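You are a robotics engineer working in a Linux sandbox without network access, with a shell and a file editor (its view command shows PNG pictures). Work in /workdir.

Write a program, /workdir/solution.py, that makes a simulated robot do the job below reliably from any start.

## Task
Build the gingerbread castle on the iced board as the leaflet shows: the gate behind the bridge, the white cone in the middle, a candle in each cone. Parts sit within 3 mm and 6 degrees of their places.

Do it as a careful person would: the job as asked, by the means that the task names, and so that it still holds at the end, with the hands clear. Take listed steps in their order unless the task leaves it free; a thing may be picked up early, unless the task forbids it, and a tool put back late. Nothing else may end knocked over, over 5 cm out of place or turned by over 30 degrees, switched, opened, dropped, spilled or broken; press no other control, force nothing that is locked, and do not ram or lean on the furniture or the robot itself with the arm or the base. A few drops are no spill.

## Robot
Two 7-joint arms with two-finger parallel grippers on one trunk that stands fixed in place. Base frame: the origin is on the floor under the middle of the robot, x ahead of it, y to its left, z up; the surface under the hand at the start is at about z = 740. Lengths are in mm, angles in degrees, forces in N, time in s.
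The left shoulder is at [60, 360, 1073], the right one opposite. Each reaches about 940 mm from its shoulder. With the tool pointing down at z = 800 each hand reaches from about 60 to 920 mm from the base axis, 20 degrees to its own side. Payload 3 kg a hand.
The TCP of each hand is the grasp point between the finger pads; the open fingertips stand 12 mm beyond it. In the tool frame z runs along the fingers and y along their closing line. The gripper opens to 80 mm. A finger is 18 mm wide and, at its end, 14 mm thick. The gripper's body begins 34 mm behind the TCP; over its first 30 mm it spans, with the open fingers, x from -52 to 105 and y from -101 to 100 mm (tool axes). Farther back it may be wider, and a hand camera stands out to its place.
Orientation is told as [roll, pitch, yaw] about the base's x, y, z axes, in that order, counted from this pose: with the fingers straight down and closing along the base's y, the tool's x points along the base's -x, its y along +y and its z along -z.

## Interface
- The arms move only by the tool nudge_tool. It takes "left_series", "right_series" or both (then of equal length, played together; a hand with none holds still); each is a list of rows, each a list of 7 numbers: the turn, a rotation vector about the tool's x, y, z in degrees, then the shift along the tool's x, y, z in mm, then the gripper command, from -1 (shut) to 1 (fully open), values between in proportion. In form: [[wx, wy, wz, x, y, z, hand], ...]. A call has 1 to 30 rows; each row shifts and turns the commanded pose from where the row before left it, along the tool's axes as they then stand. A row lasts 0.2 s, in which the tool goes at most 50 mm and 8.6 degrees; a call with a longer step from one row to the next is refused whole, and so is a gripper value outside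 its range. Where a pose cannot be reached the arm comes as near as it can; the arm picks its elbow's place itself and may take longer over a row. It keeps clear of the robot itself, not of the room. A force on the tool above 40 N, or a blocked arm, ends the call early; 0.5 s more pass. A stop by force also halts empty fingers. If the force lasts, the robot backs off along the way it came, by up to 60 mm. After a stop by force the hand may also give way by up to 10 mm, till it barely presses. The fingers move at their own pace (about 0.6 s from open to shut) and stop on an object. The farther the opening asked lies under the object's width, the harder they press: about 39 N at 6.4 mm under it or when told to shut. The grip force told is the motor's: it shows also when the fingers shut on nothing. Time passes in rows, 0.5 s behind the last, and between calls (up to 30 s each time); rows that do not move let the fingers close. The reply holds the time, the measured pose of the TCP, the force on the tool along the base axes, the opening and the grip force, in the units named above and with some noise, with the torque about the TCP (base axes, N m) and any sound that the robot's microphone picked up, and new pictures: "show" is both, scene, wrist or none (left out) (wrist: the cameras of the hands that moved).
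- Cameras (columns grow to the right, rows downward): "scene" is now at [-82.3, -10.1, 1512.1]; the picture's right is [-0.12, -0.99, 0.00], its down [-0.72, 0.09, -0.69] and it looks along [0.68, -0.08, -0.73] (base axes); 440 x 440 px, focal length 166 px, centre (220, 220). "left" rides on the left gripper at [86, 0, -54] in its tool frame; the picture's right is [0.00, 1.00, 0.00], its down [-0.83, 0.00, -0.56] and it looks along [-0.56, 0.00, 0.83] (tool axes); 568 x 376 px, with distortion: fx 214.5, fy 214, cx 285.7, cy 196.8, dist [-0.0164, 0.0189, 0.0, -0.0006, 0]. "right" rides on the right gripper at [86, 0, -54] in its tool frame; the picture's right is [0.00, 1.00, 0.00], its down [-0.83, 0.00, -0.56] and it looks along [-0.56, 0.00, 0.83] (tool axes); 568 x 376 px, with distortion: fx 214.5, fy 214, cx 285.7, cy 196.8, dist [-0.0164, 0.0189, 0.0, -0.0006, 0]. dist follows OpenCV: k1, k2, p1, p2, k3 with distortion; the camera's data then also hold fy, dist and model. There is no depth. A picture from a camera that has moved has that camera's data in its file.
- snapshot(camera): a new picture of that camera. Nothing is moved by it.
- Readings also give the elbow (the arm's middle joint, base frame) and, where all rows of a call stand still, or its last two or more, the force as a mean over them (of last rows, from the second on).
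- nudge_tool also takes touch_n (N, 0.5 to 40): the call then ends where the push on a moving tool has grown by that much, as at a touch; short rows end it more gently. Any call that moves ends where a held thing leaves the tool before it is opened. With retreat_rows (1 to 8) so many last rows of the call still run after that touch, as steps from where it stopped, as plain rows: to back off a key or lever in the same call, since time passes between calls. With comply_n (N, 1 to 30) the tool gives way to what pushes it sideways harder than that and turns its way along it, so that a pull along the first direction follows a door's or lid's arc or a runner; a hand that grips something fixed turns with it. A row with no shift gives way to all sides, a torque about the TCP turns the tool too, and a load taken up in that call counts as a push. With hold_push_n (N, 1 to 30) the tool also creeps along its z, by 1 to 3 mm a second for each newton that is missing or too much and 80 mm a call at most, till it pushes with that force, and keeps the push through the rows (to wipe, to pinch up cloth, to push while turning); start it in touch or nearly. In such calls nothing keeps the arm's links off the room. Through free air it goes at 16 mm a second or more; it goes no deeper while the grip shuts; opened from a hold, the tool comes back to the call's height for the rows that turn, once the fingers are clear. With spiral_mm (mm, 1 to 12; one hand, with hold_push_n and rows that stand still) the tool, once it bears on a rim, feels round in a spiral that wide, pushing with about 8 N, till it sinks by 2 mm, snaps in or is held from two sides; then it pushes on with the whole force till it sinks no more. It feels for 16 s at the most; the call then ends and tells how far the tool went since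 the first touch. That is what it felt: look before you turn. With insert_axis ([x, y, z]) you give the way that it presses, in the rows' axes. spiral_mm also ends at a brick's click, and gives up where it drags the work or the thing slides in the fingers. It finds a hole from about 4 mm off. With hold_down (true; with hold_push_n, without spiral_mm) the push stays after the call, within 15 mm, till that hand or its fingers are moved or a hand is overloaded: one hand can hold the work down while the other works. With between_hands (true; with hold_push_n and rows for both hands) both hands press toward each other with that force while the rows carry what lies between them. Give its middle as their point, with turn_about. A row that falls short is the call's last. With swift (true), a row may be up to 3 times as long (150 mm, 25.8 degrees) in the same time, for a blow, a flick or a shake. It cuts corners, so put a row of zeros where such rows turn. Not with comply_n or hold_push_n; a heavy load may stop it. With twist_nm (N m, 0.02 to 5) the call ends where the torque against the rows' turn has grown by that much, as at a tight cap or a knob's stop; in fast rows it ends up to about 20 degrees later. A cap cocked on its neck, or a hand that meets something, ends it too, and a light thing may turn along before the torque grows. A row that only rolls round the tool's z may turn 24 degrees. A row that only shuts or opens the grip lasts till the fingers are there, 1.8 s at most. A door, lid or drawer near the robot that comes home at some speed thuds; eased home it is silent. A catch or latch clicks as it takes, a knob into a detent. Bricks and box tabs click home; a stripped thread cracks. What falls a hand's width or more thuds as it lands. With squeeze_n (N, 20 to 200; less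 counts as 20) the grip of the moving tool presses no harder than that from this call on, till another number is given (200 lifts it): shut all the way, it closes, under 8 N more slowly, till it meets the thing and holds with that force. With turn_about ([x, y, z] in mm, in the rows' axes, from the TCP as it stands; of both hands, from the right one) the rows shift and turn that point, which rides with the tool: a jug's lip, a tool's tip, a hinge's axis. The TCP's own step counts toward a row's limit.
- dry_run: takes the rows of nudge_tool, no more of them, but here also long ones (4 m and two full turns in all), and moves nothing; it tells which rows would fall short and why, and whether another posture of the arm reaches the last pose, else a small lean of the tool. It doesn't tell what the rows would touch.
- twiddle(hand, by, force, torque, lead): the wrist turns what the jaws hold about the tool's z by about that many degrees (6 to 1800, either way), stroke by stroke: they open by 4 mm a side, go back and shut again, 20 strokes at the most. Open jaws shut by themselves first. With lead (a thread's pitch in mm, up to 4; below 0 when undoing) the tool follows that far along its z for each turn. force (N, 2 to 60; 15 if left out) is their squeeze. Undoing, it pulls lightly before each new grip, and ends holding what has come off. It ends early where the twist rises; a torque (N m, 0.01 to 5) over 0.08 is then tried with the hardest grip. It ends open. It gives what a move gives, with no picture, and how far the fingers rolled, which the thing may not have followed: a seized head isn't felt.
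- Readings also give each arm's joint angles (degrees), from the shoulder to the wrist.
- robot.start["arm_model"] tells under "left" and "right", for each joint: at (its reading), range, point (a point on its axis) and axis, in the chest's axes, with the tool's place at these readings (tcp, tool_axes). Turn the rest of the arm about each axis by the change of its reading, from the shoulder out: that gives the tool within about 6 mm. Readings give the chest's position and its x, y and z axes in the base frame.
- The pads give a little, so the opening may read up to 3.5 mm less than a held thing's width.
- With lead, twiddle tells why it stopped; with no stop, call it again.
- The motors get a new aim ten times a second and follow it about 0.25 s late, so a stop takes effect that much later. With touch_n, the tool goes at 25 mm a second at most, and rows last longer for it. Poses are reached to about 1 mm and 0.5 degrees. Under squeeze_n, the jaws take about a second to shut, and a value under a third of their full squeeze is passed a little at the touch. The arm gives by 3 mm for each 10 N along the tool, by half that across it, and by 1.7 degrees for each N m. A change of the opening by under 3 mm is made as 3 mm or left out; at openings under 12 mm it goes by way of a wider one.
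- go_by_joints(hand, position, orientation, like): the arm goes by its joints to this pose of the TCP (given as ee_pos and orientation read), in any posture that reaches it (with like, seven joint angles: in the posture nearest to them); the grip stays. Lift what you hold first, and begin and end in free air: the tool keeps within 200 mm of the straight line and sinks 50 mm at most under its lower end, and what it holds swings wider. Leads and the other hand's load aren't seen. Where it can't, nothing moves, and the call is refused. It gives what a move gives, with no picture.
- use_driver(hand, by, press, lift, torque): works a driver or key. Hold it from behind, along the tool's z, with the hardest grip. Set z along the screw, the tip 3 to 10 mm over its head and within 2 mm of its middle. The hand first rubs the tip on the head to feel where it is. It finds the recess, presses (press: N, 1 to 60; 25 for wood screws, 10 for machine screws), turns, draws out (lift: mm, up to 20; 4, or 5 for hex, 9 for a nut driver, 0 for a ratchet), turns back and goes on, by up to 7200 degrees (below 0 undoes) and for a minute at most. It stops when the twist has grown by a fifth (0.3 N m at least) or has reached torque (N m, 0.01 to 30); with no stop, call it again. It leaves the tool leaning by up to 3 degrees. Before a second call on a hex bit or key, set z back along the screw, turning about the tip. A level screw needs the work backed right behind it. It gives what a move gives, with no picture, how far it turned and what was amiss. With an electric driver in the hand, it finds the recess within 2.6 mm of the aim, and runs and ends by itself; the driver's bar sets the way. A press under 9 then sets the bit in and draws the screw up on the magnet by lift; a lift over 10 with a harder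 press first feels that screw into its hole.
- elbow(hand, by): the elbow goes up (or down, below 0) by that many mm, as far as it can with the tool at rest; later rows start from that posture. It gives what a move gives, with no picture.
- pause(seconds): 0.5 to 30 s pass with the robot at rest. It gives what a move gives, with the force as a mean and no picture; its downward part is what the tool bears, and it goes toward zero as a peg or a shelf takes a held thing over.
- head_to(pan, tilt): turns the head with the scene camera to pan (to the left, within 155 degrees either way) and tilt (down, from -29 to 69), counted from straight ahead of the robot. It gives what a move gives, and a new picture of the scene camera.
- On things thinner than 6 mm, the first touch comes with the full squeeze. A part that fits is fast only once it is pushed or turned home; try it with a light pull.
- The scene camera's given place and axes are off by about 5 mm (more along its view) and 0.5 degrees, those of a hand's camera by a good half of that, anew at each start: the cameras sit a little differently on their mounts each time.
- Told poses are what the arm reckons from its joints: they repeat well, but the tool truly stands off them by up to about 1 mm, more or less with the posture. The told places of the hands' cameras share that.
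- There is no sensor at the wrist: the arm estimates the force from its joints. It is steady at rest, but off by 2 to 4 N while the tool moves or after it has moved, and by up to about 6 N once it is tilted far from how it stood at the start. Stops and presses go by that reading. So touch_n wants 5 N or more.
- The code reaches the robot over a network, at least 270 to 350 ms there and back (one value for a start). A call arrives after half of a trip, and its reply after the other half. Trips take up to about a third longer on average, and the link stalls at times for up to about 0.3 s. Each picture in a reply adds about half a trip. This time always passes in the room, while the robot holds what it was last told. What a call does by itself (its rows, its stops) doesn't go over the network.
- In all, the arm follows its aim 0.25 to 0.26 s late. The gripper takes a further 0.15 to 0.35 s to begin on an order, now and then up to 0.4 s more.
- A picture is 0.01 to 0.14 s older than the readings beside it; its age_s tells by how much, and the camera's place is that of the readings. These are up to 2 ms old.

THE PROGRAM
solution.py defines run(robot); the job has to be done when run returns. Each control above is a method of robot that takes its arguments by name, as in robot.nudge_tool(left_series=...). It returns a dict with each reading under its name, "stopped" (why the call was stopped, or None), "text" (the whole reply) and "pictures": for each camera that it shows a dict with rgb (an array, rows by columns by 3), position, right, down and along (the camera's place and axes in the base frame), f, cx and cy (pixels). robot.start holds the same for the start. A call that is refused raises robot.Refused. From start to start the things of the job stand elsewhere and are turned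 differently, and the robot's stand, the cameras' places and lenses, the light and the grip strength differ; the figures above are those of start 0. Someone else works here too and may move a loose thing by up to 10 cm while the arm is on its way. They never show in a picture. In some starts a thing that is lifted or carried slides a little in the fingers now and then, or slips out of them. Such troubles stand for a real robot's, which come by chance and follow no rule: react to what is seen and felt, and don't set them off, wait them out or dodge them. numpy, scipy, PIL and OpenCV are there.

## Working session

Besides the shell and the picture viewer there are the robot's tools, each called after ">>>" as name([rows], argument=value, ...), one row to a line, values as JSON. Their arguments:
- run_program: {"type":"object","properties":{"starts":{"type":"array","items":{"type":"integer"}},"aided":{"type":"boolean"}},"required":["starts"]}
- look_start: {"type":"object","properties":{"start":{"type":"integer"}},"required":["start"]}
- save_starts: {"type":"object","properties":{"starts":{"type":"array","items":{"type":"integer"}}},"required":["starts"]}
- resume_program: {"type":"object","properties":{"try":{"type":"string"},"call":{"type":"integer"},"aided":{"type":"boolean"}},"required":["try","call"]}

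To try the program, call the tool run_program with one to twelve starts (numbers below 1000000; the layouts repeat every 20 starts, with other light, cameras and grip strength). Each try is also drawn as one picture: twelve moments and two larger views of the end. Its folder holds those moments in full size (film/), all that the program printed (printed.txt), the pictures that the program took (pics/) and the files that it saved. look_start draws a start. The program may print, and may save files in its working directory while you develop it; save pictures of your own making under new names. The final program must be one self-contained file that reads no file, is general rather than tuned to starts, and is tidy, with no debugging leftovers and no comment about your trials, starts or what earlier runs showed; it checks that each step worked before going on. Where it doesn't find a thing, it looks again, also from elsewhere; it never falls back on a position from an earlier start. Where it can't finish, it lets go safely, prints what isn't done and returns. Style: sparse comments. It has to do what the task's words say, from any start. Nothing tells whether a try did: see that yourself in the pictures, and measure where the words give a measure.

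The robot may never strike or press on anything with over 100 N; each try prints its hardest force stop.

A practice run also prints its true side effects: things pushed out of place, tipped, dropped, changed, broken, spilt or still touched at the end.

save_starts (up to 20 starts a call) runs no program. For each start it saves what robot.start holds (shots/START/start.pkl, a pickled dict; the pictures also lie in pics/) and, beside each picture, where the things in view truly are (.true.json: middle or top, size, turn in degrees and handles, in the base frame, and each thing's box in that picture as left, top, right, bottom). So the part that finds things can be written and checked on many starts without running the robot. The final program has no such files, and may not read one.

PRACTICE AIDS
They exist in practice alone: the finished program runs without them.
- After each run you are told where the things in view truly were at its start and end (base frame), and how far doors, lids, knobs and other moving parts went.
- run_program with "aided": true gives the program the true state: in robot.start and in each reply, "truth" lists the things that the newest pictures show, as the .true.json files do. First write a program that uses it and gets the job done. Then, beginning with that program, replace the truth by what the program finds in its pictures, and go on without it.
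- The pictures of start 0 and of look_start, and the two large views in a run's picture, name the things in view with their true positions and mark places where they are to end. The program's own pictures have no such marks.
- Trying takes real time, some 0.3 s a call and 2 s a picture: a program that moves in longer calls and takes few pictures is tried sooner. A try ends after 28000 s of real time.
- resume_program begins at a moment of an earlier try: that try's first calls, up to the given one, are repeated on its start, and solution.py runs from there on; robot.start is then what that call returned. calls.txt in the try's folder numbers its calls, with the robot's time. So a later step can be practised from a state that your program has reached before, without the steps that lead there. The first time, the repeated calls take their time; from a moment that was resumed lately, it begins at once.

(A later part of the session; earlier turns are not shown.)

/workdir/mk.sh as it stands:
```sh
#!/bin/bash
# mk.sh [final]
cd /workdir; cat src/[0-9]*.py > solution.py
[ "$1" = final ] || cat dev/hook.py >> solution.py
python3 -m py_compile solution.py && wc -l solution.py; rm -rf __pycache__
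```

```bash
cd /workdir && cat src/60_plan.py src/70_build.py
```

```text
# ---------------------------------------------------------------- planning

@dataclasses.dataclass
class Handling:
    """How a kind of part is gripped and set in."""
    count: int
    width: float
    height: float
    symmetry: int
    entry: float
    before: float
    after: float
    yaws: tuple = (0,)
    offsets: tuple = (0,)
    slack: float = 0

    def grasps(self):
        return [tool_pose((0, 0, self.height), yaw) @ frame((offset, 0, 0), pitch=pitch)
                for pitch in (0, 10, -10, 20, -20, 30, -30, 42, -42, 52, -52)
                for yaw in self.yaws for offset in self.offsets]

    def turns(self):
        return [frame(yaw=360 * k / self.symmetry) for k in range(self.symmetry)]


PARTS = {
    "keep": Handling(1, 48, 88, 4, 6, 70, 62),
    "tower": Handling(4, 36, 68, 1, 6, 58, 50, yaws=(0, 90, 180, 270)),
    "wall": Handling(3, 6, 58, 2, 87, 28, 15, slack=22),
    "gate": Handling(1, 6, 58, 2, 87, 28, 15, slack=22),
    "bridge": Handling(1, 30, 16, 2, 6, 48, 37, yaws=(90,), offsets=(0, 6, -6, 10, -10), slack=4),
    "pink cone": Handling(4, 32, 18, 24, 8, 52, 46),
    "white cone": Handling(1, 32, 18, 24, 8, 52, 46),
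    "candle": Handling(5, 6, 37, 24, 14, 24, 20),
}


class Place:
    """Where a part belongs in the castle's frame, and the places that carry it."""

    def __init__(self, step, kind, at, yaw=0, on=()):
        self.step, self.kind, self.pose, self.on = step, kind, frame(at, yaw), on
        self.thing = None


def leaflet():
    floor = -UP * POCKET_DEPTH
    keep = Place(1, "keep", floor)
    towers = [Place(2, "tower", at + floor, 90 * k) for k, at in enumerate(CORNERS)]
    panels = [Place(3, "wall" if k else "gate", (CORNERS[k] + CORNERS[k - 3]) / 2, 90 * k, (towers[k], towers[k - 3]))
              for k in range(4)]
    cones = [Place(5, "pink cone", t.pose[:3, 3] + UP * 85, on=(t,)) for t in towers]
    cones.append(Place(6, "white cone", floor + UP * 105, on=(keep,)))
    candles = [Place(c.step + 2, "candle", c.pose[:3, 3] + UP * 36, on=(c,)) for c in cones]
    return [keep, *towers, *panels, Place(4, "bridge", BRIDGE_AT + floor), *cones, *candles]


def gap_between(shape, pose, others, limit=12.0):
    """The least distance, up to limit, from a shape to others; below zero where they overlap."""
    points, gap = apply(pose, shape.edges[:, 0]), limit
    for other, place in others:
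        near = np.linalg.norm(points - apply(place, other.middle), axis=1) < other.radius + 25
        if near.any():
            gap = min(gap, other.distance(place, points[near]).min(),
                      shape.distance(pose, apply(place, other.edges[:, 0])).min())
        if gap < -30:
            break
    return gap


def hand_gap(tool, opening, others):
    """As gap_between, also to the trays; away from the fingers their rims count."""
    hand = hand_shape(round(opening))
    corners = apply(tool, hand.corners)
    floor = TRAY + 14 * (hand.corners[:, 2] < -30)
    return min((corners[:, 2] - floor).min() + 1.5, gap_between(hand, tool, others))


@dataclasses.dataclass
class Stance:
    """A part's pose, the tool's pose on it, and how far over that the hand has to let go."""
    cost: float
    pose: np.ndarray = None
    tool: np.ndarray = None
    short: float = 0.0


def room_for(tool, opening, others, slack):
    """The least rise, up to slack, that keeps the hand clear, and the gap then."""
    rise, gap = 0.0, hand_gap(tool, opening, others)
    while gap < 2.5 and rise + 2.5 - gap <= slack:
        rise = min(slack, rise + max(2.6 - gap, 1))
        gap = hand_gap(shifted(tool, UP * rise), opening, others)
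    return rise, gap


def stance(arm, part, pose, grasp, opening, others, slack=0, below=np.inf):
    """The best of a part's equal poses for one grasp."""
    best = Stance(below)
    poses = [pose @ turn for turn in part.turns]
    efforts = [arm.effort(p @ grasp, 130) for p in poses]
    for k in np.argsort(efforts):
        if efforts[k] >= best.cost:
            break
        rise, gap = room_for(poses[k] @ grasp, opening, others, slack)
        cost = efforts[k] + 0.2 * rise + 0.7 * max(0, 8 - gap)
        if gap >= 2.5 and cost < best.cost:
            best = Stance(cost, poses[k], poses[k] @ grasp, rise)
    return best if best.pose is not None else Stance(np.inf)


@dataclasses.dataclass
class Transfer:
    cost: float
    arm: Arm = None
    thing: Thing = None
    grasp: int = 0
    pick: Stance = None
    put: Stance = None


def plan_transfer(arms, thing, targets, others, burden, below=np.inf):
    """The best way for one arm to take a thing to one of the target poses."""
    part, best = PARTS[thing.kind], Transfer(below)
    for (k, grasp), arm in itertools.product(enumerate(part.grasps), arms):
        extra = burden(arm, thing, k) + abs(grasp[:2, 3]).sum() / 10
        least = [min(arm.effort(p @ turn @ grasp, 130) for p in poses for turn in part.turns)
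                 for poses in ([thing.pose], targets)]
        if extra + sum(least) >= best.cost:
            continue
        pick = stance(arm, part, thing.pose, grasp, part.before, others, 0, best.cost - extra - least[1])
        for target in targets if pick.pose is not None else ():
            put = stance(arm, part, target, grasp, part.after, others, part.slack, best.cost - extra - pick.cost)
            if put.pose is not None:
                best = Transfer(extra + pick.cost + put.cost, arm, thing, k, pick, put)
    return best if best.arm else Transfer(np.inf)


# ---------------------------------------------------------------- the job

HELD = (4, 0.4, 4, 0.4, 5, 0.5)
SURVEY = ((0, -5, 310), (-60, 20, 290), (60, 10, 290), (-45, -5, 260), (100, 0, 260), (0, 28, 260))


class Builder:
    def __init__(self, robot):
        self.robot = robot
        self.arms = [Arm(robot, name) for name in ("right", "left")]
        self.places = leaflet()
        self.board, self.things, self.spots = None, [], []
        self.failures = collections.Counter()

    # ------------------------------------------------------------ what is where

    def bodies(self, but=None):
        return [t.body for t in self.things if t is not but]

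    def obstacles(self, but=None):
        return self.bodies(but) + [(BOARD, self.board)]

    def set_board(self, pose):
        for thing in self.things:
            if thing.place:
                thing.pose = pose @ inverse(self.board) @ thing.pose
        self.board = pose

    def forget(self, thing):
        self.things.remove(thing)
        if thing.place:
            thing.place.thing = None

    def lacking(self):
        known = collections.Counter(t.kind for t in self.things)
        return collections.Counter({kind: part.count for kind, part in PARTS.items()}) - known

    # ------------------------------------------------------------ getting about

    def route(self, arm, start, goal):
        """Poses from start to goal that keep the hand and its load above all things on the way."""
        points = hand_shape(80).corners
        if arm.load:
            points = np.vstack([points, apply(arm.hold, arm.load.shape.corners)])
        a, b = start[:2, 3], goal[:2, 3]
        top = ICING + 70
        for shape, pose in self.bodies(arm.load):
            corners = apply(pose, shape.corners)
            at = corners[:, :2].mean(0)
            nearest = a + (b - a) * np.clip((at - a) @ (b - a) / ((b - a) @ (b - a) + 1e-6), 0, 1)
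            if np.linalg.norm(at - nearest) < 170:
                top = max(top, corners[:, 2].max())
        z = top + 25 - min((points @ p[2, :3]).min() for p in (start, goal))
        path = [at_height(start, z)] if start[2, 3] < z - 3 else []
        return path + ([at_height(goal, z)] if goal[2, 3] < z - 3 else []) + [goal]

    def travel(self, arm, goal, short=False):
        """Goes to goal, or with short only to over it, once the other arm is out of the way."""
        self.make_way(arm)
        path = self.route(arm, arm.tool, goal)
        arm.move(*(path[:-1] if short and len(path) > 1 and path[-2][2, 3] > goal[2, 3] + 25 else path))

    def park(self, arm):
        if np.linalg.norm((arm.tool - arm.home)[:3, 3]) > 10:
            arm.move(*self.route(arm, arm.tool, arm.home))

    def make_way(self, arm):
        for other in self.arms:
            if other is not arm:
                self.park(other)

    def look_at(self, arm, target, turn, pitch, distance):
        """A view of target from about that side, steepness and distance, as the reach allows."""
        for k in range(8):
            yaw = arm.bearing(target) + turn * arm.side * (1 - 0.1 * k)
            pose = camera_pose(target, distance + 8 * k, yaw, pitch - 6 * k)
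            pose = at_height(pose, max(p[2, 3] for p in self.route(arm, pose, pose)))
            if arm.effort(pose) < np.inf:
                arm.asked = 80
                self.travel(arm, pose)
                return arm.look()
        raise Trouble("a place to look at is out of reach")

    def nearest_arm(self, point):
        return min(self.arms, key=lambda arm: np.linalg.norm(point[:2] - arm.shoulder[:2]))

    # ------------------------------------------------------------ looking

    def find_board(self):
        picture = self.robot.start["pictures"]["scene"]
        for pan, down in ((0, 50), (-25, 45), (25, 45), (0, 65), (0, 35)):
            pose, score = spot_board(View(picture, told_pose(picture)), (600, 0), 440)
            if score > 0.4:
                self.board = pose
                return
            for arm in self.arms:
                self.park(arm)
            picture = self.robot.head_to(pan=pan, tilt=down)["pictures"]["scene"]
        raise Trouble("the board was not found")

    def calibrate(self, arm):
        """Finds how the camera sits on the hand, and its colour cast, from the board and the finger pads."""
        for turns in ((60, 0, -60), (-45, 10, 45), (30, -10, -70)):
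            middle = apply(self.board, BOARD_MIDDLE)
            views = [self.look_at(arm, middle, turn, -5 if abs(turn) > 20 else -15, 240) for turn in turns]
            icing = np.vstack([v.rgb[v.maps["icing"] > 0.8] for v in views])
            if len(icing) < 5000:
                continue
            balance = np.median(chroma(icing), axis=1) - GREEN, np.median(icing.mean(1))
            for view in views:
                view.set_balance(balance)
            guess, _ = spot_board(views[1], middle, 160)
            fit = Fit(views, [(BOARD, guess)], (20, 20, 0.3, 0.05, 0.05, 5), self.bodies(),
                      (10, 10, 6, 4, 2.5, 2, 2), lens_sigma=(4, 4, 6, 0.7, 0.7, 0.7))
            self.set_board(upright(fit.pose, ICING))
            if fit.share > 0.55:
                arm.mount, arm.balance = arm.mount @ fit.lens, balance
                return
        raise Trouble(f"the {arm.name} camera could not be set by the board")

    def refit(self, views, thing, sigma=(20, 20, 0.5, 0.02, 0.02, 20), reaches=(4, 2.5, 2)):
        if PARTS[thing.kind].symmetry > 4:
            sigma = (*sigma[:5], 0.01)
        return Fit(views, [thing.body], sigma, self.obstacles(thing), reaches)

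    def search(self, views, centre):
        """Adds the lacking things that show in the views."""
        space, found = Search(views, centre, 220), []
        for kinds in (["keep"], ["tower"], ["wall", "gate"], ["white cone", "pink cone"], ["bridge"], ["candle"]):
            shape, symmetry = SHAPES[kinds[0]], PARTS[kinds[0]].symmetry
            yaws = [0] if symmetry > 4 else range(0, 180 if symmetry == 2 else 90, 6)
            if not any(self.lacking()[kind] for kind in kinds):
                continue
            for pose in space.candidates(shape.solids[0], [frame(UP * TRAY, yaw) for yaw in yaws], self.bodies()):
                if gap_between(shape, pose, self.bodies()) < -2:
                    continue
                thing = Thing(identify(views, kinds[0], pose, self.bodies())[0], pose)
                fit = self.refit(views, thing)
                if fit.share > 0.3 and fit.support > 25 and sum(self.lacking()[kind] for kind in kinds):
                    thing.pose = upright(fit.pose, TRAY)
                    self.things.append(thing)
                    found.append(thing)
        unsure = []
        for thing in found:
            thing.pose = upright(self.refit(views, thing).pose, TRAY)
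            thing.kind, thing.pose, sure = identify(views, thing.kind, thing.pose, self.bodies(thing))
            if not sure:
                unsure.append(thing)
        counts = collections.Counter(t.kind for t in self.things)
        return found, unsure + [t for t in found if counts[t.kind] > PARTS[t.kind].count]

    def survey(self, centre):
        """Looks round centre from three sides, and from more while things there are unclear."""
        arm, views, found = self.nearest_arm(centre), [], []
        for side in SURVEY:
            views.append(self.look_at(arm, np.r_[centre[:2], ICING], *side))
            if len(views) >= 3:
                for thing in found:
                    self.forget(thing)
                found, unsure = self.search(views, centre)
                if not unsure:
                    break
        return found

    def get_to_know(self):
        self.find_board()
        for arm in self.arms:
            self.calibrate(arm)
            found = self.survey(apply(self.board, BOARD_MIDDLE) + (0, 315 * arm.side, 0))
            if sum(t.kind == "tower" or "cone" in t.kind for t in found) > 5:
                (x, y), size, yaw = cv2.minAreaRect(np.float32([t.pose[:2, 3] for t in found]))
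                steps = np.linspace(-0.5, 0.5, 7)
                self.spots = apply(frame((x, y, TRAY), yaw), [(i * size[0], j * size[1], 0) for i in steps for j in steps])

    def follow_board(self, view):
        self.set_board(upright(self.board, ICING))
        castle = [(BOARD, self.board)] + [t.body for t in self.things if t.place]
        loose = [t.body for t in self.things if not t.place]
        fit = Fit([view], castle, (0.7, 0.7, 0.5, 0.08, 0.08, 0.15), loose, (3, 2, 2))
        if fit.share < 0.4:
            raise Trouble("the board is not where it was")
        self.set_board(fit.pose)

    def follow_load(self, arm, view):
        thing = arm.load
        fit = Fit([view], [thing.body], HELD, self.obstacles(thing), (10, 5, 3, 2), about=arm.tool)
        if fit.share < 0.2:
            raise Trouble(f"the {thing.kind} is not seen in the hand")
        thing.pose, arm.hold = fit.pose, inverse(arm.tool) @ fit.pose

    # ------------------------------------------------------------ choosing

    def burden(self, arm, thing, grasp):
        parked = np.linalg.norm((arm.tool - arm.home)[:3, 3]) < 10
        return 6 * self.failures[arm.name, thing.kind, grasp] + 0.5 * parked

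    def plan_direct(self, place):
        best = Transfer(np.inf)
        for thing in self.things:
            if thing.kind == place.kind and not thing.place:
                plan = plan_transfer(self.arms, thing, [self.board @ place.pose], self.obstacles(thing), self.burden, best.cost)
                best = plan if plan.arm else best
        return best

    def plan_relay(self, place):
        """A transfer to a free spot of the tray from where the part can be taken to its place."""
        best, target = Transfer(np.inf), self.board @ place.pose
        symmetry = PARTS[place.kind].symmetry
        yaws = [0] if symmetry > 4 else range(0, 360 // symmetry, 45)
        for thing in (t for t in self.things if t.kind == place.kind and not t.place):
            others = self.obstacles(thing)
            spots = sorted(self.spots, key=lambda spot: np.linalg.norm(spot - target[:3, 3]))
            spots = [s for s in spots if gap_between(thing.shape, frame(s), self.bodies(thing), 25) >= 25][:12]
            for spot, yaw in itertools.product(spots[::2] + spots[1::2], yaws):
                between = frame(spot, yaw)
                second = plan_transfer(self.arms, Thing(thing.kind, between), [target], others, self.burden, best.cost)
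                if second.arm:
                    first = plan_transfer(self.arms, thing, [between], others, self.burden, best.cost - second.cost)
                    if first.arm:
                        first.cost += second.cost
                        best = first
                if best.cost < 6:
                    return best
        return best

    def plan(self, place):
        """A transfer that the arm can follow, and whether it ends at the place."""
        for _ in range(12):
            plan, direct = self.plan_direct(place), True
            if plan.cost > 30 and PARTS[place.kind].width > 20:
                relay = self.plan_relay(place)
                if relay.cost + 15 < plan.cost:
                    plan, direct = relay, False
            if not plan.arm:
                break
            self.make_way(plan.arm)
            ends = [[shifted(s.tool, UP * 130), s.tool, shifted(s.tool, UP * 130)] for s in (plan.pick, plan.put)]
            if plan.arm.can_follow(ends[0] + ends[1]):
                return plan, direct
            self.failures[plan.arm.name, place.kind, plan.grasp] += 3
        raise Trouble(f"there is no way to bring a {place.kind} to its place")

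    # ------------------------------------------------------------ handling

    def over(self, thing, tool):
        """The tool pose raised till the fingertips are clear over the thing."""
        return shifted(tool, UP * (apply(thing.pose, thing.shape.corners)[:, 2].max() + 32 - tool[2, 3]))

    def confirm(self, thing, view):
        fit = self.refit([view], thing, (3, 3, 0.6, 0.02, 0.02, 1.5), (8, 4, 2.5, 2))
        if fit.share < 0.25:
            self.forget(thing)
            raise Trouble(f"the {thing.kind} is not where it was")
        thing.pose = fit.pose

    def pick(self, plan):
        arm, thing, part = plan.arm, plan.thing, PARTS[plan.thing.kind]
        thing.pose, grasp = plan.pick.pose, part.grasps[plan.grasp]
        arm.asked = part.before
        self.travel(arm, self.over(thing, thing.pose @ grasp))
        self.confirm(thing, arm.look())
        goal = thing.pose @ grasp
        if arm.feel(shifted(self.over(thing, goal), -UP * 10), goal, pace=5, force=8):
            raise Trouble(f"the hand met something on its way to the {thing.kind}")
        self.confirm(thing, arm.look())
        off = untwist(inverse(arm.tool) @ thing.pose @ grasp)
        if np.linalg.norm(off[:3]) > 4:
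            raise Trouble(f"the {thing.kind} is not between the fingers")
        arm.set_opening(0)
        if abs(arm.opening - part.width + 1) > 3:
            raise Trouble(f"the {thing.kind} was not gripped")
        arm.load, arm.hold = thing, twist(off * (1, 0, 1, 0, 1, 0)) @ inverse(grasp)
        arm.move(shifted(arm.tool, UP * 20), pace=8)

    def target(self, place):
        return self.board @ place.pose

    def put(self, plan, place):
        arm, thing, part = plan.arm, plan.thing, PARTS[plan.thing.kind]
        target = plan.put.pose
        turn = inverse(self.board @ place.pose) @ target if place else None
        entry = part.entry if place else 0

        def tool_at(height):
            return shifted(target, UP * height) @ inverse(arm.hold)

        self.travel(arm, tool_at(entry + 14), short=True)
        for _ in range(5):
            view = arm.look()
            self.follow_load(arm, view)
            if place:
                self.follow_board(view)
                target = self.target(place) @ turn
            off = untwist(inverse(target) @ thing.pose)
            if off[2] < entry + 20 and np.linalg.norm(off[:2]) < 2 and np.linalg.norm(off[3:]) < 1.5:
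                break
            arm.move(*([at_height(tool_at(0), arm.tool[2, 3])] if np.linalg.norm(off[:2]) > 4 else []), tool_at(entry + 12), pace=25)
        else:
            raise Trouble(f"the {thing.kind} does not come to rest over its place")
        short, gap = room_for(tool_at(0), part.after, self.obstacles(thing), part.slack)
        arm.move(tool_at(entry + 4), pace=5)
        arm.feel(tool_at(entry + 2), tool_at(short if short else -1.5))
        left = (arm.tool @ arm.hold - target)[2, 3] - short
        if left > 2.5:
            raise Trouble(f"the {thing.kind} does not go in")
        arm.set_opening(part.after)
        arm.load, thing.pose, thing.place = None, target, place
        if place:
            place.thing = thing
        arm.move(shifted(arm.tool, UP * 12), self.over(thing, arm.tool), pace=15)
        self.check(thing, arm.look())

    def check(self, thing, view):
        if thing.place:
            self.follow_board(view)
        fit = self.refit([view], thing, (1.5, 1.5, 3, 1, 1, 2), (6, 3, 2))

    def next_place(self):
        empty = [p for p in self.places if not p.thing]
        return min(empty, key=lambda p: (p.step, -(self.board @ p.pose)[0, 3]), default=None)

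    def build(self):
        self.get_to_know()
        while place := self.next_place():
            plan, direct = self.plan(place)
            self.pick(plan)
            self.put(plan, place if direct else None)
        for arm in self.arms:
            self.park(arm)


def run(robot):
    try:
        Builder(robot).build()
    except Trouble as trouble:
        print("Not done:", trouble)
```

```bash
cd /workdir && cat dev/hook.py dev/data.py dev/show.py; ls runs shots
```

```text
# ================================================================ development logging
import pickle, time, os, traceback
np.set_printoptions(precision=1, suppress=True, linewidth=200)
_LOG = open('log.txt', 'w'); _N = [0, 0]; _B = []; _LAST = {}
def say(*a): print(*a, file=_LOG, flush=True)
def _truth(kind, at):
    names = {'keep': 'big ginger', 'tower': 'grooved', 'gate': 'gate', 'wall': 'window panel', 'bridge': 'bridge', 'pink cone': 'pink', 'white cone': 'white', 'candle': 'candle', 'board': 'board'}
    ts = [t for t in _LAST.get('truth') or [] if names[kind] in t['name']]
    if not ts: return ''
    t = min(ts, key=lambda t: np.linalg.norm(np.array(t['centre']) - at))
    return 'T(d%s yaw%g tilt%g)' % (np.array(t['centre']) - at, t['yaw'], t['tilt'])
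_send = Arm.send
def send(self, rows, **o):
    r = _send(self, rows, **o); _N[0] += 1
    if r.get('truth') and o.get('show'): _LAST['truth'] = r['truth']
    _LAST['r'] = r
    extra = [l for l in r['text'].split('\n') if any(w in l.lower() for w in ('sound', 'hear', 'short', 'reach', 'thud'))]
    if r['stopped'] or extra: say('    stop', self.name, str(r['stopped']).split('; the commanded')[0].replace('the force on the tool changed by as much as was asked','touch'), extra, r[self.name + '_ft_force'], 't=%.0f' % r['clock'])
    return r
Arm.send = send
_look = Arm.look
def look(self):
    v = _look(self); _N[1] += 1; b = _B[0]; r = _LAST['r']
    os.makedirs('v', exist_ok=True)
    pickle.dump(dict(pic=r['pictures'][self.name], arm=self.name, tool=self.tool, mount=self.mount, bal=self.balance, opening=self.opening, board=b.board, truth=r.get('truth'),
                     things=[(t.kind, t.pose, b.places.index(t.place) if t.place else None, t is self.load) for t in b.things], clock=r['clock']), open('v/%03d.pkl' % _N[1], 'wb'))
    say('  look', _N[1], self.name, self.tool[:3, 3], np.array(self.angles(self.tool)[:3]), 'open %.1f t=%.0f' % (self.opening, r['clock']))
    return v
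Arm.look = look
_fit = Fit.__init__; _QUIET = [0]
def fit(self, views, bodies, *a, **k):
    _fit(self, views, bodies, *a, **k); shape = bodies[0][0]
    if not _QUIET[0]:
        kind = 'board' if shape is BOARD else [n for n, s in SHAPES.items() if s is shape][0]
        at = apply(self.pose, shape.middle + ((0, 0, -6) if kind == 'board' else 0))
        say('      fit', kind, self.shift, 'q%.2f n%d' % (self.share, self.support), 'sd', self.doubt, _truth(kind, at), *(['lens', untwist(self.lens)] if k.get('lens_sigma') else []))
Fit.__init__ = fit
_search = Builder.search
def search(self, *a, **k):
    _QUIET[0] += 1; t = time.process_time()
    try: r = _search(self, *a, **k)
    finally: _QUIET[0] -= 1
    say('  search %.1fs' % (time.process_time() - t), [(t.kind, *map(int, t.pose[:3, 3]), int(heading(t.pose[:, 0])), int(tilt(t.pose))) for t in r[0]], 'unsure', [t.kind for t in r[1]])
    return r
Builder.search = search
_plan = Builder.plan
def plan(self, place):
    t = time.process_time(); p, d = _plan(self, place)
    say('PLAN', self.places.index(place), place.kind, p.arm.name, 'direct' if d else 'RELAY', 'cost %.1f' % p.cost, 'grasp', p.grasp, np.array(p.arm.angles(p.pick.tool)[1:3]), np.array(p.arm.angles(p.put.tool)[1:3]), 'short %.1f' % p.put.short, '%.1fs' % (time.process_time() - t))
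    return p, d
Builder.plan = plan
_feel = Arm.feel
def feel(self, *path, **k):
    r = _feel(self, *path, **k); say('    feel', r, 'err', (self.tool - path[-1])[:3, 3], untwist(inverse(path[-1]) @ self.tool)[3:], 'F', _LAST['r'][self.name + '_ft_force']); return r
Arm.feel = feel
_tr = Trouble.__init__
def tr(self, *a): say('TROUBLE', *a); _tr(self, *a)
Trouble.__init__ = tr
_init = Builder.__init__
def init(self, robot): _init(self, robot); _B.append(self)
Builder.__init__ = init
_run = run
def run(robot):
    try: _run(robot)
    except Exception: say(traceback.format_exc()); print(traceback.format_exc()[-600:])
    print('calls', _N, 'clock', _LAST['r']['clock'], 'cpu %.0f' % time.process_time())
import sys,glob,pickle,re,numpy as np
for f in sorted(glob.glob('/workdir/src/[0-9]*.py')): exec(compile(open(f).read(),f,'exec'))
from PIL import Image
NOM=np.eye(4);NOM[:3,:3]=np.array([[0,1,0],[-.8272,0,-.562],[-.562,0,.8272]]).T;NOM[:3,3]=[86,0,-54]
KIND={'big gingerbread tower':'keep','grooved gingerbread tower':'tower','gingerbread gate panel':'gate','gingerbread window panel':'wall','chocolate bridge':'bridge','pink wafer cone':'pink cone','white wafer cone':'white cone','birthday candle':'candle','iced cake board':'board'}
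def toolof(r,h):
    a=r[h+'_orientation'];return frame(r[h+'_ee_pos'],a[2],a[1],a[0])@TOOL_DOWN
def truthof(L):
    T={}
    for l in L:
        for t in l[2].get('truth',[]): T[(t['name'],tuple(t['centre']))]=t
    out=[]
    for t in T.values():
        k=KIND[t['name']];P=frame([*t['centre'][:2],t['foot_top_z'][0]],t['yaw'])
        if k=='board': P=at_height(P,758)@frame([0,22,0])
        out.append((k,P))
    return out
def shape(k): return BOARD if k=='board' else SHAPES[k]
PAL={'green':(0,120,0),'icing':(0,110,0),'blue':(0,80,255),'crust':(255,60,0),'wafer':(220,200,0),'pink':(255,0,200),'cocoa':(0,200,200),'white':(90,90,90),'window':(0,0,255)}
def classpic(v): return np.clip(sum(v.maps[k][...,None]*np.array(c) for k,c in PAL.items()),0,255).astype(np.uint8)
def montage(ims,cols,out='/workdir/dev/a.png',sc=1,rot=True):
    ims=[cv2.resize(np.ascontiguousarray(i[::-1,::-1] if rot else i).astype(np.uint8),None,fx=sc,fy=sc,interpolation=cv2.INTER_CUBIC) for i in ims]
    h=max(i.shape[0] for i in ims);w=max(i.shape[1] for i in ims);W=np.zeros((h*-(-len(ims)//cols),w*cols,3),np.uint8)
    for k,i in enumerate(ims): W[k//cols*h:k//cols*h+i.shape[0],k%cols*w:k%cols*w+i.shape[1]]=i
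    Image.fromarray(W).save(out)
def loadrun(d): return pickle.load(open(f'/workdir/runs/{d}/log.pkl','rb'))
def viewof(l,mount=NOM,bal=NEUTRAL):
    n,c,r,last=l;tool=toolof(last,c);return View(r['pictures'][c],tool@mount,bal,tool,last[c+'_opening'])
def greenbal(vs):
    x=np.vstack([v.rgb[v.maps['icing']>.9] for v in vs]);return np.median(chroma(x),axis=1)-GREEN,np.median(x.mean(1))
np.set_printoptions(precision=2,suppress=True,linewidth=200)
def draw(v,items,S=3):
    im=cv2.resize(v.rgb.astype(np.uint8),None,fx=S,fy=S,interpolation=cv2.INTER_CUBIC)
    for i,(sh,P) in enumerate(items):
        p,n,c,s=outline(v,sh,P,v.hand+[o for j,o in enumerate(items) if j!=i]);px=v.project(p);g,cl=find_edges(v,px,n,c,2)
        for q,gg,cc in zip(px,g,cl): cv2.circle(im,tuple(((q+.5)*S-.5).round().astype(int)),1,(0,255,255) if cc>.3 and abs(gg)<.7 else (255,255,0) if cc>.3 else (255,0,255),-1)
    return im
def calibrate(L,h,T,sel=('cal',)):
    vs=[viewof(l) for l in L if l[1]==h and l[0] in sel];bal=greenbal(vs)
    for v in vs:v.set_balance(bal)
    B=[P for k,P in T if k=='board'][0]
    f=Fit(vs,[(BOARD,B)],(20,20,.3,.05,.05,5),[],reaches=(10,10,6,4,2.5,2,2),lens_sigma=(4,4,6,.7,.7,.7))
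    return f,bal,vs,B
def sub(f,a,b):
    f='/workdir/src/'+f if '/' not in f else f
    s=open(f).read();assert s.count(a)==1,(f,a,s.count(a));open(f,'w').write(s.replace(a,b))
def loadv(run,n):
    d=pickle.load(open(glob.glob(f'/workdir/runs/{run}*/v/{n:03d}.pkl')[0],'rb'))
    return View(d['pic'],d['tool']@d['mount'],d['bal'],d['tool'],d['opening']),d
def itemsof(d): return [(SHAPES[k],P) for k,P,_,_ in d['things']]+[(BOARD,d['board'])]
# show.py run cols scale n1 n2 ... [-r raw] [-c class]
exec(open('/workdir/dev/data.py').read())
a=sys.argv[1:];ims=[];S=float(a[2])
for n in a[3:]:
    if n[0]=='-': continue
    run,n=(n.split(':') if ':' in n else (a[0],n));v,d=loadv(run,int(n))
    ims.append(cv2.resize(classpic(v) if '-c' in a else v.rgb,None,fx=S,fy=S,interpolation=cv2.INTER_CUBIC).clip(0,255) if '-r' in a or '-c' in a else draw(v,itemsof(d),S))
montage(ims,int(a[1]))
runs:
002_start1
003_start0
004_start0
005_start0
006_start14
006_start17
006_start19
006_start3
006_start7
006_start8
007_start0

shots:
0
1
10
11
12
13
14
15
16
17
18
19
2
3
4
5
6
7
8
9
```

```bash
cd /workdir && ./mk.sh && ls runs/007_start0 && cat runs/007_start0/log.txt | head -80
```

```text
1275 solution.py
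calls.txt
film
film.png
log.txt
pics
printed.txt
solution.py
v
  look 1 right [557.3 -54.7 898.2] [  0.   -4.8 -33.7] open 79.9 t=6
  look 2 right [ 532.1 -125.1  885.6] [ -0.2 -14.9  26.5] open 79.9 t=10
  look 3 right [ 604.5 -149.3  898.5] [-0.  -5.2 86.1] open 79.9 t=15
      fit board [-1.9  3.9 -0.1 -0.  -0.  -1.3] q0.86 n1166 sd [0.1 0.1 0.2 0.  0.  0.1] T(d[ 0.3 -0.8  0.1] yaw-85 tilt0) lens [ 0.1  1.5 -7.2 -0.4 -0.1  0.2]
  look 4 right [ 504.  -392.6  953.9] [-0.3 -5.1 -3.9] open 79.9 t=20
  look 5 right [ 602.8 -406.8  959.2] [ 0.1 19.7 55.7] open 79.9 t=25
  look 6 right [ 589.4 -362.   954.8] [ -0.1  10.  -64. ] open 79.9 t=31
  search 2.5s [('wall', 569, -389, 744, 84, 0), ('wall', 742, -405, 744, 84, 0), ('wall', 627, -394, 744, 84, 0), ('gate', 685, -400, 744, 84, 0), ('candle', 503, -382, 744, 0, 0), ('candle', 507, -343, 744, 0, 0), ('candle', 500, -422, 744, 0, 0), ('candle', 496, -462, 744, 0, 0), ('candle', 511, -303, 744, 0, 0)] unsure []
  look 7 left [ 549.8 -106.1  897.2] [ 0.2 -4.8 20.7] open 79.9 t=42
  look 8 left [542.6 -32.8 886. ] [ -0.1 -15.2 -38.7] open 79.9 t=46
  look 9 left [617.1 -25.1 898.4] [  0.   -4.9 -99.5] open 79.9 t=50
      fit board [ 5.6  3.5 -0.2 -0.  -0.  -1.3] q0.87 n1182 sd [0.1 0.1 0.2 0.  0.  0.1] T(d[ 0.3 -0.1  0.2] yaw-85 tilt0) lens [-0.3  1.7  1.7 -0.4 -0.1  0.1]
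  look 10 left [504.5 252.6 953.4] [ -0.1  -5.2 -13.1] open 79.9 t=56
  look 11 left [605.5 236.9 959.7] [ -0.1  20.1 -73.6] open 79.9 t=60
  look 12 left [578.6 198.2 954.9] [ 0.  10.1 46.5] open 79.9 t=66
  search 2.4s [('keep', 735, 217, 744, -2, 0), ('tower', 651, 131, 744, 87, 0), ('tower', 731, 127, 744, -92, 0), ('tower', 659, 311, 744, -2, 0), ('tower', 739, 307, 744, -92, 0), ('pink cone', 583, 315, 744, 0, 0), ('pink cone', 510, 318, 744, 0, 0), ('pink cone', 506, 228, 744, 0, 0), ('white cone', 579, 225, 744, 0, 0), ('pink cone', 574, 135, 744, 0, 0), ('bridge', 655, 221, 744, 87, 0)] unsure ['pink cone']
  look 13 left [568.9 291.4 913.7] [  0.2  -4.7 -58.3] open 79.9 t=74
  search 3.0s [('keep', 735, 217, 744, -2, 0), ('tower', 651, 131, 744, 87, 0), ('tower', 660, 311, 744, -2, 0), ('tower', 731, 127, 744, -92, 0), ('tower', 739, 307, 744, -93, 0), ('pink cone', 510, 318, 744, 0, 0), ('pink cone', 583, 315, 744, 0, 0), ('pink cone', 574, 135, 744, 0, 0), ('white cone', 579, 225, 744, 0, 0), ('pink cone', 505, 228, 744, 0, 0), ('bridge', 656, 221, 744, 87, 0)] unsure []
PLAN 0 keep left direct cost 0.0 grasp 0 [  0. -93.] [  0.  -85.3] short 0.0 0.0s
  look 14 left [735.5 217.7 890. ] [  0.1  -0.2 -93. ] open 70.0 t=82
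      fit keep [-0.3 -0.  -0.1  0.  -0.  -0. ] q0.85 n127 sd [0.2 0.1 0.3 0.  0.  0.5] T(d[ 0.5  0.8 -0.4] yaw-93 tilt0)
    feel False err [0.4 0.1 0.1] [-0.1 -0.2  0. ] F [-0.9, 0.4, 0.5]
  look 15 left [735.7 218.2 831.7] [  0.1  -0.2 -93. ] open 70.0 t=86
      fit keep [ 0.1  0.2  0.1  0.  -0.   0.2] q0.78 n114 sd [0.2 0.1 0.1 0.  0.  0.3] T(d[ 0.3  0.9 -0.6] yaw-93 tilt0)
  look 16 left [629.8 -83.8 948.1] [ -0.1   0.1 -85.4] open 48.1 t=95
      fit keep [ 0.   0.1 -0.   0.1 -0.2 -0.1] q0.85 n138 sd [0.2 0.1 0.1 0.1 0.2 0.3] T(d[0.3 0.8 0. ] yaw-85 tilt0)
      fit board [-0.  -0.1  0.3 -0.  -0.   0. ] q0.88 n307 sd [0.1 0.1 0.3 0.1 0.1 0.1] T(d[ 0.4 -0.1 -0.3] yaw-85 tilt0)
  look 17 left [628.6 -84.2 858.2] [ -0.1   0.1 -85.4] open 48.1 t=98
      fit keep [-0.2 -0.   0.1  0.1  0.1  0.1] q0.81 n125 sd [0.2 0.1 0.1 0.1 0.2 0.3] T(d[0.5 0.4 0. ] yaw-85 tilt0)
      fit board [-0.2 -0.1  0.1 -0.  -0.   0. ] q0.87 n284 sd [0.1 0.1 0.1 0.1 0.1 0.1] T(d[ 0.5 -0.3 -0.1] yaw-85 tilt0)
    feel False err [ 0.2 -0.7  1.3] [-0.1 -0.3  0.1] F [-0.7, -0.8, 2.7]
  look 18 left [629.4 -84.  897.8] [  0.2  -0.4 -85.4] open 61.9 t=107
      fit board [-0.3  0.1  0.2 -0.   0.   0. ] q0.88 n296 sd [0.1 0.1 0.2 0.1 0.1 0.1] T(d[ 0.4 -0.6 -0.2] yaw-85 tilt0)
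      fit keep [ 1.4  0.1 -0.4 -0.2 -0.2 -0.1] q0.84 n133 sd [0.6 0.4 0.3 0.2 0.4 0.4] T(d[ 0.2  0.8 -0.3] yaw-85 tilt0)
PLAN 3 tower right direct cost 1.9 grasp 0 [ 0.  87.2] [-0.  94.7] short 0.0 0.1s
  look 19 right [652.3 130.4 867. ] [ 0.1  0.3 86.8] open 57.1 t=118
      fit tower [ 0.9  0.2 -0.  -0.  -0.   0.1] q0.80 n108 sd [0.4 0.1 0.4 0.  0.  0.6] T(d[ 0.8  0.3 -0.5] yaw87 tilt0)
    feel False err [-0.1 -0.3  0. ] [-0.1 -0.2 -0.4] F [0.0, 0.3, 0.2]
  look 20 right [651.1 132.5 812.2] [ 0.1 -0.2 87.8] open 57.1 t=122
      fit tower [ 0.1 -0.  -0.3  0.  -0.   0. ] q0.67 n85 sd [0.3 0.1 0.2 0.  0.  0.6] T(d[ 0.7  0.2 -0.2] yaw87 tilt0)
  look 21 right [ 695.3 -140.6  959.3] [-0.2 -0.2 94.5] open 36.0 t=130
      fit tower [ 0.2  0.  -0.2  0.   0.1 -0. ] q0.72 n76 sd [0.4 0.1 0.3 0.2 0.3 0.4] T(d[ 0.7 -0.5  0.5] yaw94 tilt0)
      fit board [-0.7  0.1  0.1 -0.  -0.   0. ] q0.82 n215 sd [0.3 0.3 0.4 0.1 0.1 0.1] T(d[ 0.4 -1.3 -0.1] yaw-85 tilt0)
  look 22 right [ 696.5 -140.5  839.1] [-0.1 -0.1 94.6] open 36.0 t=134
      fit tower [-0.  -0.  -0.   0.1 -0.1  0. ] q0.77 n83 sd [0.4 0.1 0.3 0.2 0.3 0.4] T(d[ 0.4 -0.6  0.7] yaw94 tilt0)
      fit board [ 0.7  0.4 -0.2  0.   0.   0. ] q0.76 n178 sd [0.2 0.2 0.3 0.1 0.1 0.1] T(d[-0.  -0.6  0.2] yaw-85 tilt0)
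    stop right stopped in row 6 (right hand): the force on the tool changed by as much as was asked; the commanded pose now lies on the row's line, as far along as the tool got [] [1.3, 0.2, -0.2] t=138
    feel True err [0.4 0.3 1.7] [ 0.2 -0.   0.3] F [1.3, 0.2, -0.2]
  look 23 right [ 697.1 -140.3  876.5] [-0.1 -0.1 94.5] open 50.0 t=143
      fit board [-0.3 -0.2 -0.1  0.  -0.   0. ] q0.73 n204 sd [0.3 0.2 0.3 0.1 0.1 0.1] T(d[ 0.2 -0.9  0.1] yaw-85 tilt0)
      fit tower [ 0.2 -0.9  0.2 -0.1 -0.2 -0.2] q0.72 n97 sd [0.7 0.4 0.5 0.3 0.5 0.8] T(d[ 0.6 -0.1 -0.6] yaw94 tilt0)
PLAN 4 tower left direct cost 0.5 grasp 1 [ 0.  -3.1] [ -0.  -85.2] short 0.0 0.1s
  look 24 left [739.7 308.4 868.1] [-0.1  0.4 -2.9] open 58.0 t=152
      fit tower [-0.1 -0.   0.1  0.  -0.   0.4] q0.87 n119 sd [0.1 0.3 0.3 0.  0.  0.5] T(d[ 0.2  1.  -0.6] yaw-93 tilt0)
    feel False err [ 0.2 -0.2  0.3] [ 0.1 -0.1  0.3] F [-0.4, 0.1, 0.6]
  look 25 left [740.  308.  812.5] [-0.1 -0.1 -2.9] open 58.0 t=156
      fit tower [-0.1 -0.1 -0.2  0.  -0.   0.1] q0.85 n98 sd [0.1 0.2 0.1 0.  0.  0.4] T(d[ 0.3  0.8 -0.4] yaw-93 tilt0)
  look 26 left [686.2 -16.3 961. ] [  0.   -0.6 -85. ] open 36.0 t=166
      fit tower [ 0.1  0.1  0.1  0.1  0.  -0.1] q0.84 n96 sd [0.3 0.1 0.2 0.2 0.2 0.3] T(d[-0.2  0.1  0.2] yaw-175 tilt0)
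      fit board [ 0.7 -0.3  0.3 -0.  -0.  -0.1] q0.85 n220 sd [0.2 0.3 0.4 0.1 0.1 0.1] T(d[ 0.5 -0.2 -0.3] yaw-85 tilt0)
  look 27 left [686.4 -17.1 839.2] [  0.1  -0.1 -85.4] open 36.0 t=169
      fit tower [ 0.1 -0.  -0.   0.1 -0.  -0.1] q0.75 n91 sd [0.3 0.1 0.2 0.2 0.3 0.4] T(d[ 0.7  0.6 -0. ] yaw-175 tilt0)
      fit board [-0.4  0.5  0.6 -0.   0.   0.2] q0.76 n173 sd [0.2 0.3 0.3 0.1 0.1 0.1] T(d[ 0.  -0.6 -0.6] yaw-85 tilt0)
    feel False err [ 0.2 -0.   1.2] [ 0.1 -0.   0.1] F [-0.3, -0.3, 3.2]
  look 28 left [685.5 -17.3 877.5] [  0.2   0.3 -85.4] open 50.0 t=178
      fit board [ 0.5 -0.6  0.5  0.   0.  -0.1] q0.71 n171 sd [0.3 0.3 0.3 0.1 0.1 0.1] T(d[ 0.6 -0.  -0.5] yaw-85 tilt0)
      fit tower [-0.1  0.9 -0.6  0.8 -0.3 -0.2] q0.85 n109 sd [0.4 0.6 0.5 0.4 0.3 0.7] T(d[ 0.8  1.6 -0.4] yaw-175 tilt0)
PLAN 2 tower left direct cost 0.0 grasp 3 [  0.  -92.6] [  0.  -85.3] short 0.0 0.1s
  look 29 left [660.4 312.3 867.8] [  0.2  -0.3 -92.5] open 58.0 t=184
      fit tower [-0.2 -0.2 -0.3 -0.   0.   0.2] q0.88 n120 sd [0.1 0.3 0.3 0.  0.  0.6] T(d[ 0.2  0.4 -0.2] yaw-3 tilt0)
    feel False err [0.4 0.2 0.1] [0.1 0.1 0.1] F [0.4, -0.2, 1.0]
  look 30 left [660.1 312.1 811.9] [ -0.1   0.1 -92.6] open 58.0 t=188
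      fit tower [ 0.2 -0.5 -0.2 -0.   0.   0.7] q0.70 n94 sd [0.1 0.3 0.2 0.  0.  0.6] T(d[-0.   1.  -0.1] yaw-3 tilt0)
  look 31 left [ 572.2 -149.9  958.4] [  0.1   0.  -85.4] open 36.0 t=197
      fit tower [ 0.9  0.1 -0.4 -0.1 -0.1  0. ] q0.79 n107 sd [0.2 0.1 0.2 0.1 0.2 0.3] T(d[0.6 0.2 0. ] yaw5 tilt0)
      fit board [-0.3  0.1 -0.2 -0.   0.  -0. ] q0.92 n191 sd [0.2 0.1 0.4 0.1 0.1 0.1] T(d[ 0.5 -0.3  0.2] yaw-85 tilt0)
  look 32 left [ 572.  -150.   838.1] [  0.    0.1 -85.4] open 36.0 t=201
      fit tower [ 0. -0. -0.  0.  0.  0.] q0.74 n99 sd [0.3 0.1 0.2 0.2 0.3 0.3] T(d[0.9 0.2 0.3] yaw5 tilt0)
      fit board [ 0.2  0.3  0.   0.  -0.  -0. ] q0.87 n105 sd [0.3 0.2 0.4 0.1 0.1 0.1] T(d[ 0.2 -0.1 -0. ] yaw-85 tilt0)
    stop left stopped in row 6 (left hand): the force on the tool changed by as much as was asked; the commanded pose now lies on the row's line, as far along as the tool got [] [0.3, -0.1, 2.6] t=205
```

View /workdir/start0/pics/000_scene.png

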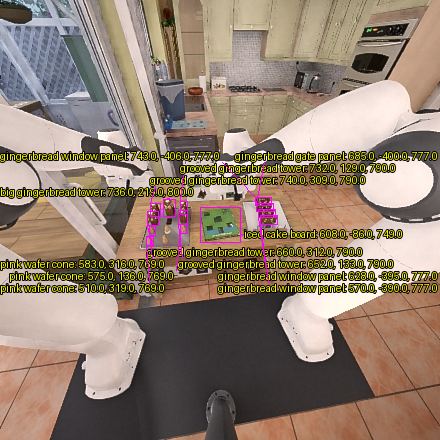

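>>> run_program(starts=[0], aided=true)

```text
start 0: the program ran to its end; ended at 403 s after 179 calls; force stops 0; side effects: none; picture: runs/008_start0/film.png
truly, at the start (base frame, mm): iced cake board middle [608.0, -86.0, 749.0], turned -85.0 degrees; big gingerbread tower middle [736.0, 219.0, 800.0], turned -93.0 degrees; grooved gingerbread tower middle [740.0, 309.0, 790.0], turned -93.0 degrees; grooved gingerbread tower middle [732.0, 129.0, 790.0], turned -93.0 degrees; grooved gingerbread tower middle [660.0, 312.0, 790.0], turned -3.0 degrees; grooved gingerbread tower middle [652.0, 133.0, 790.0], turned 87.0 degrees; gingerbread gate panel middle [685.0, -400.0, 777.0], turned -95.0 degrees; gingerbread window panel middle [743.0, -406.0, 777.0], turned -95.0 degrees; gingerbread window panel middle [628.0, -395.0, 777.0], turned -95.0 degrees; gingerbread window panel middle [570.0, -390.0, 777.0], turned -95.0 degrees; pink wafer cone middle [583.0, 316.0, 769.0], turned -93.0 degrees; birthday candle middle [512.0, -304.0, 772.0], turned -95.0 degrees; pink wafer cone middle [575.0, 136.0, 769.0], turned -93.0 degrees; birthday candle middle [508.0, -344.0, 772.0], turned -95.0 degrees; pink wafer cone middle [510.0, 319.0, 769.0], turned -93.0 degrees; birthday candle middle [504.0, -384.0, 772.0], turned -95.0 degrees
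truly, at the end (base frame, mm): iced cake board middle [608.0, -86.0, 749.0], turned -85.0 degrees; big gingerbread tower middle [631.0, -83.0, 808.0], turned -85.0 degrees; grooved gingerbread tower middle [687.0, -16.0, 798.0], turned -175.0 degrees; grooved gingerbread tower middle [564.0, -27.0, 798.0], turned -85.0 degrees; grooved gingerbread tower middle [573.0, -151.0, 798.0], turned 4.0 degrees; grooved gingerbread tower middle [698.0, -141.0, 798.0], turned 94.0 degrees; gingerbread gate panel middle [569.0, -91.0, 791.0], turned -85.0 degrees; gingerbread window panel middle [625.0, -21.0, 791.0], turned -175.0 degrees; gingerbread window panel middle [634.0, -146.0, 791.0], turned -175.0 degrees; gingerbread window panel middle [692.0, -79.0, 791.0], turned -85.0 degrees; pink wafer cone middle [583.0, 316.0, 769.0], turned -93.0 degrees; birthday candle middle [513.0, -304.0, 772.0], turned -95.0 degrees; pink wafer cone middle [575.0, 136.0, 769.0], turned -93.0 degrees; birthday candle middle [509.0, -344.0, 772.0], turned -95.0 degrees; pink wafer cone middle [510.0, 319.0, 769.0], turned -93.0 degrees; birthday candle middle [505.0, -383.0, 772.0], turned -95.0 degrees
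Not done: there is no way to bring a bridge to its place
calls [170, 58] clock 402.6 cpu 63
```

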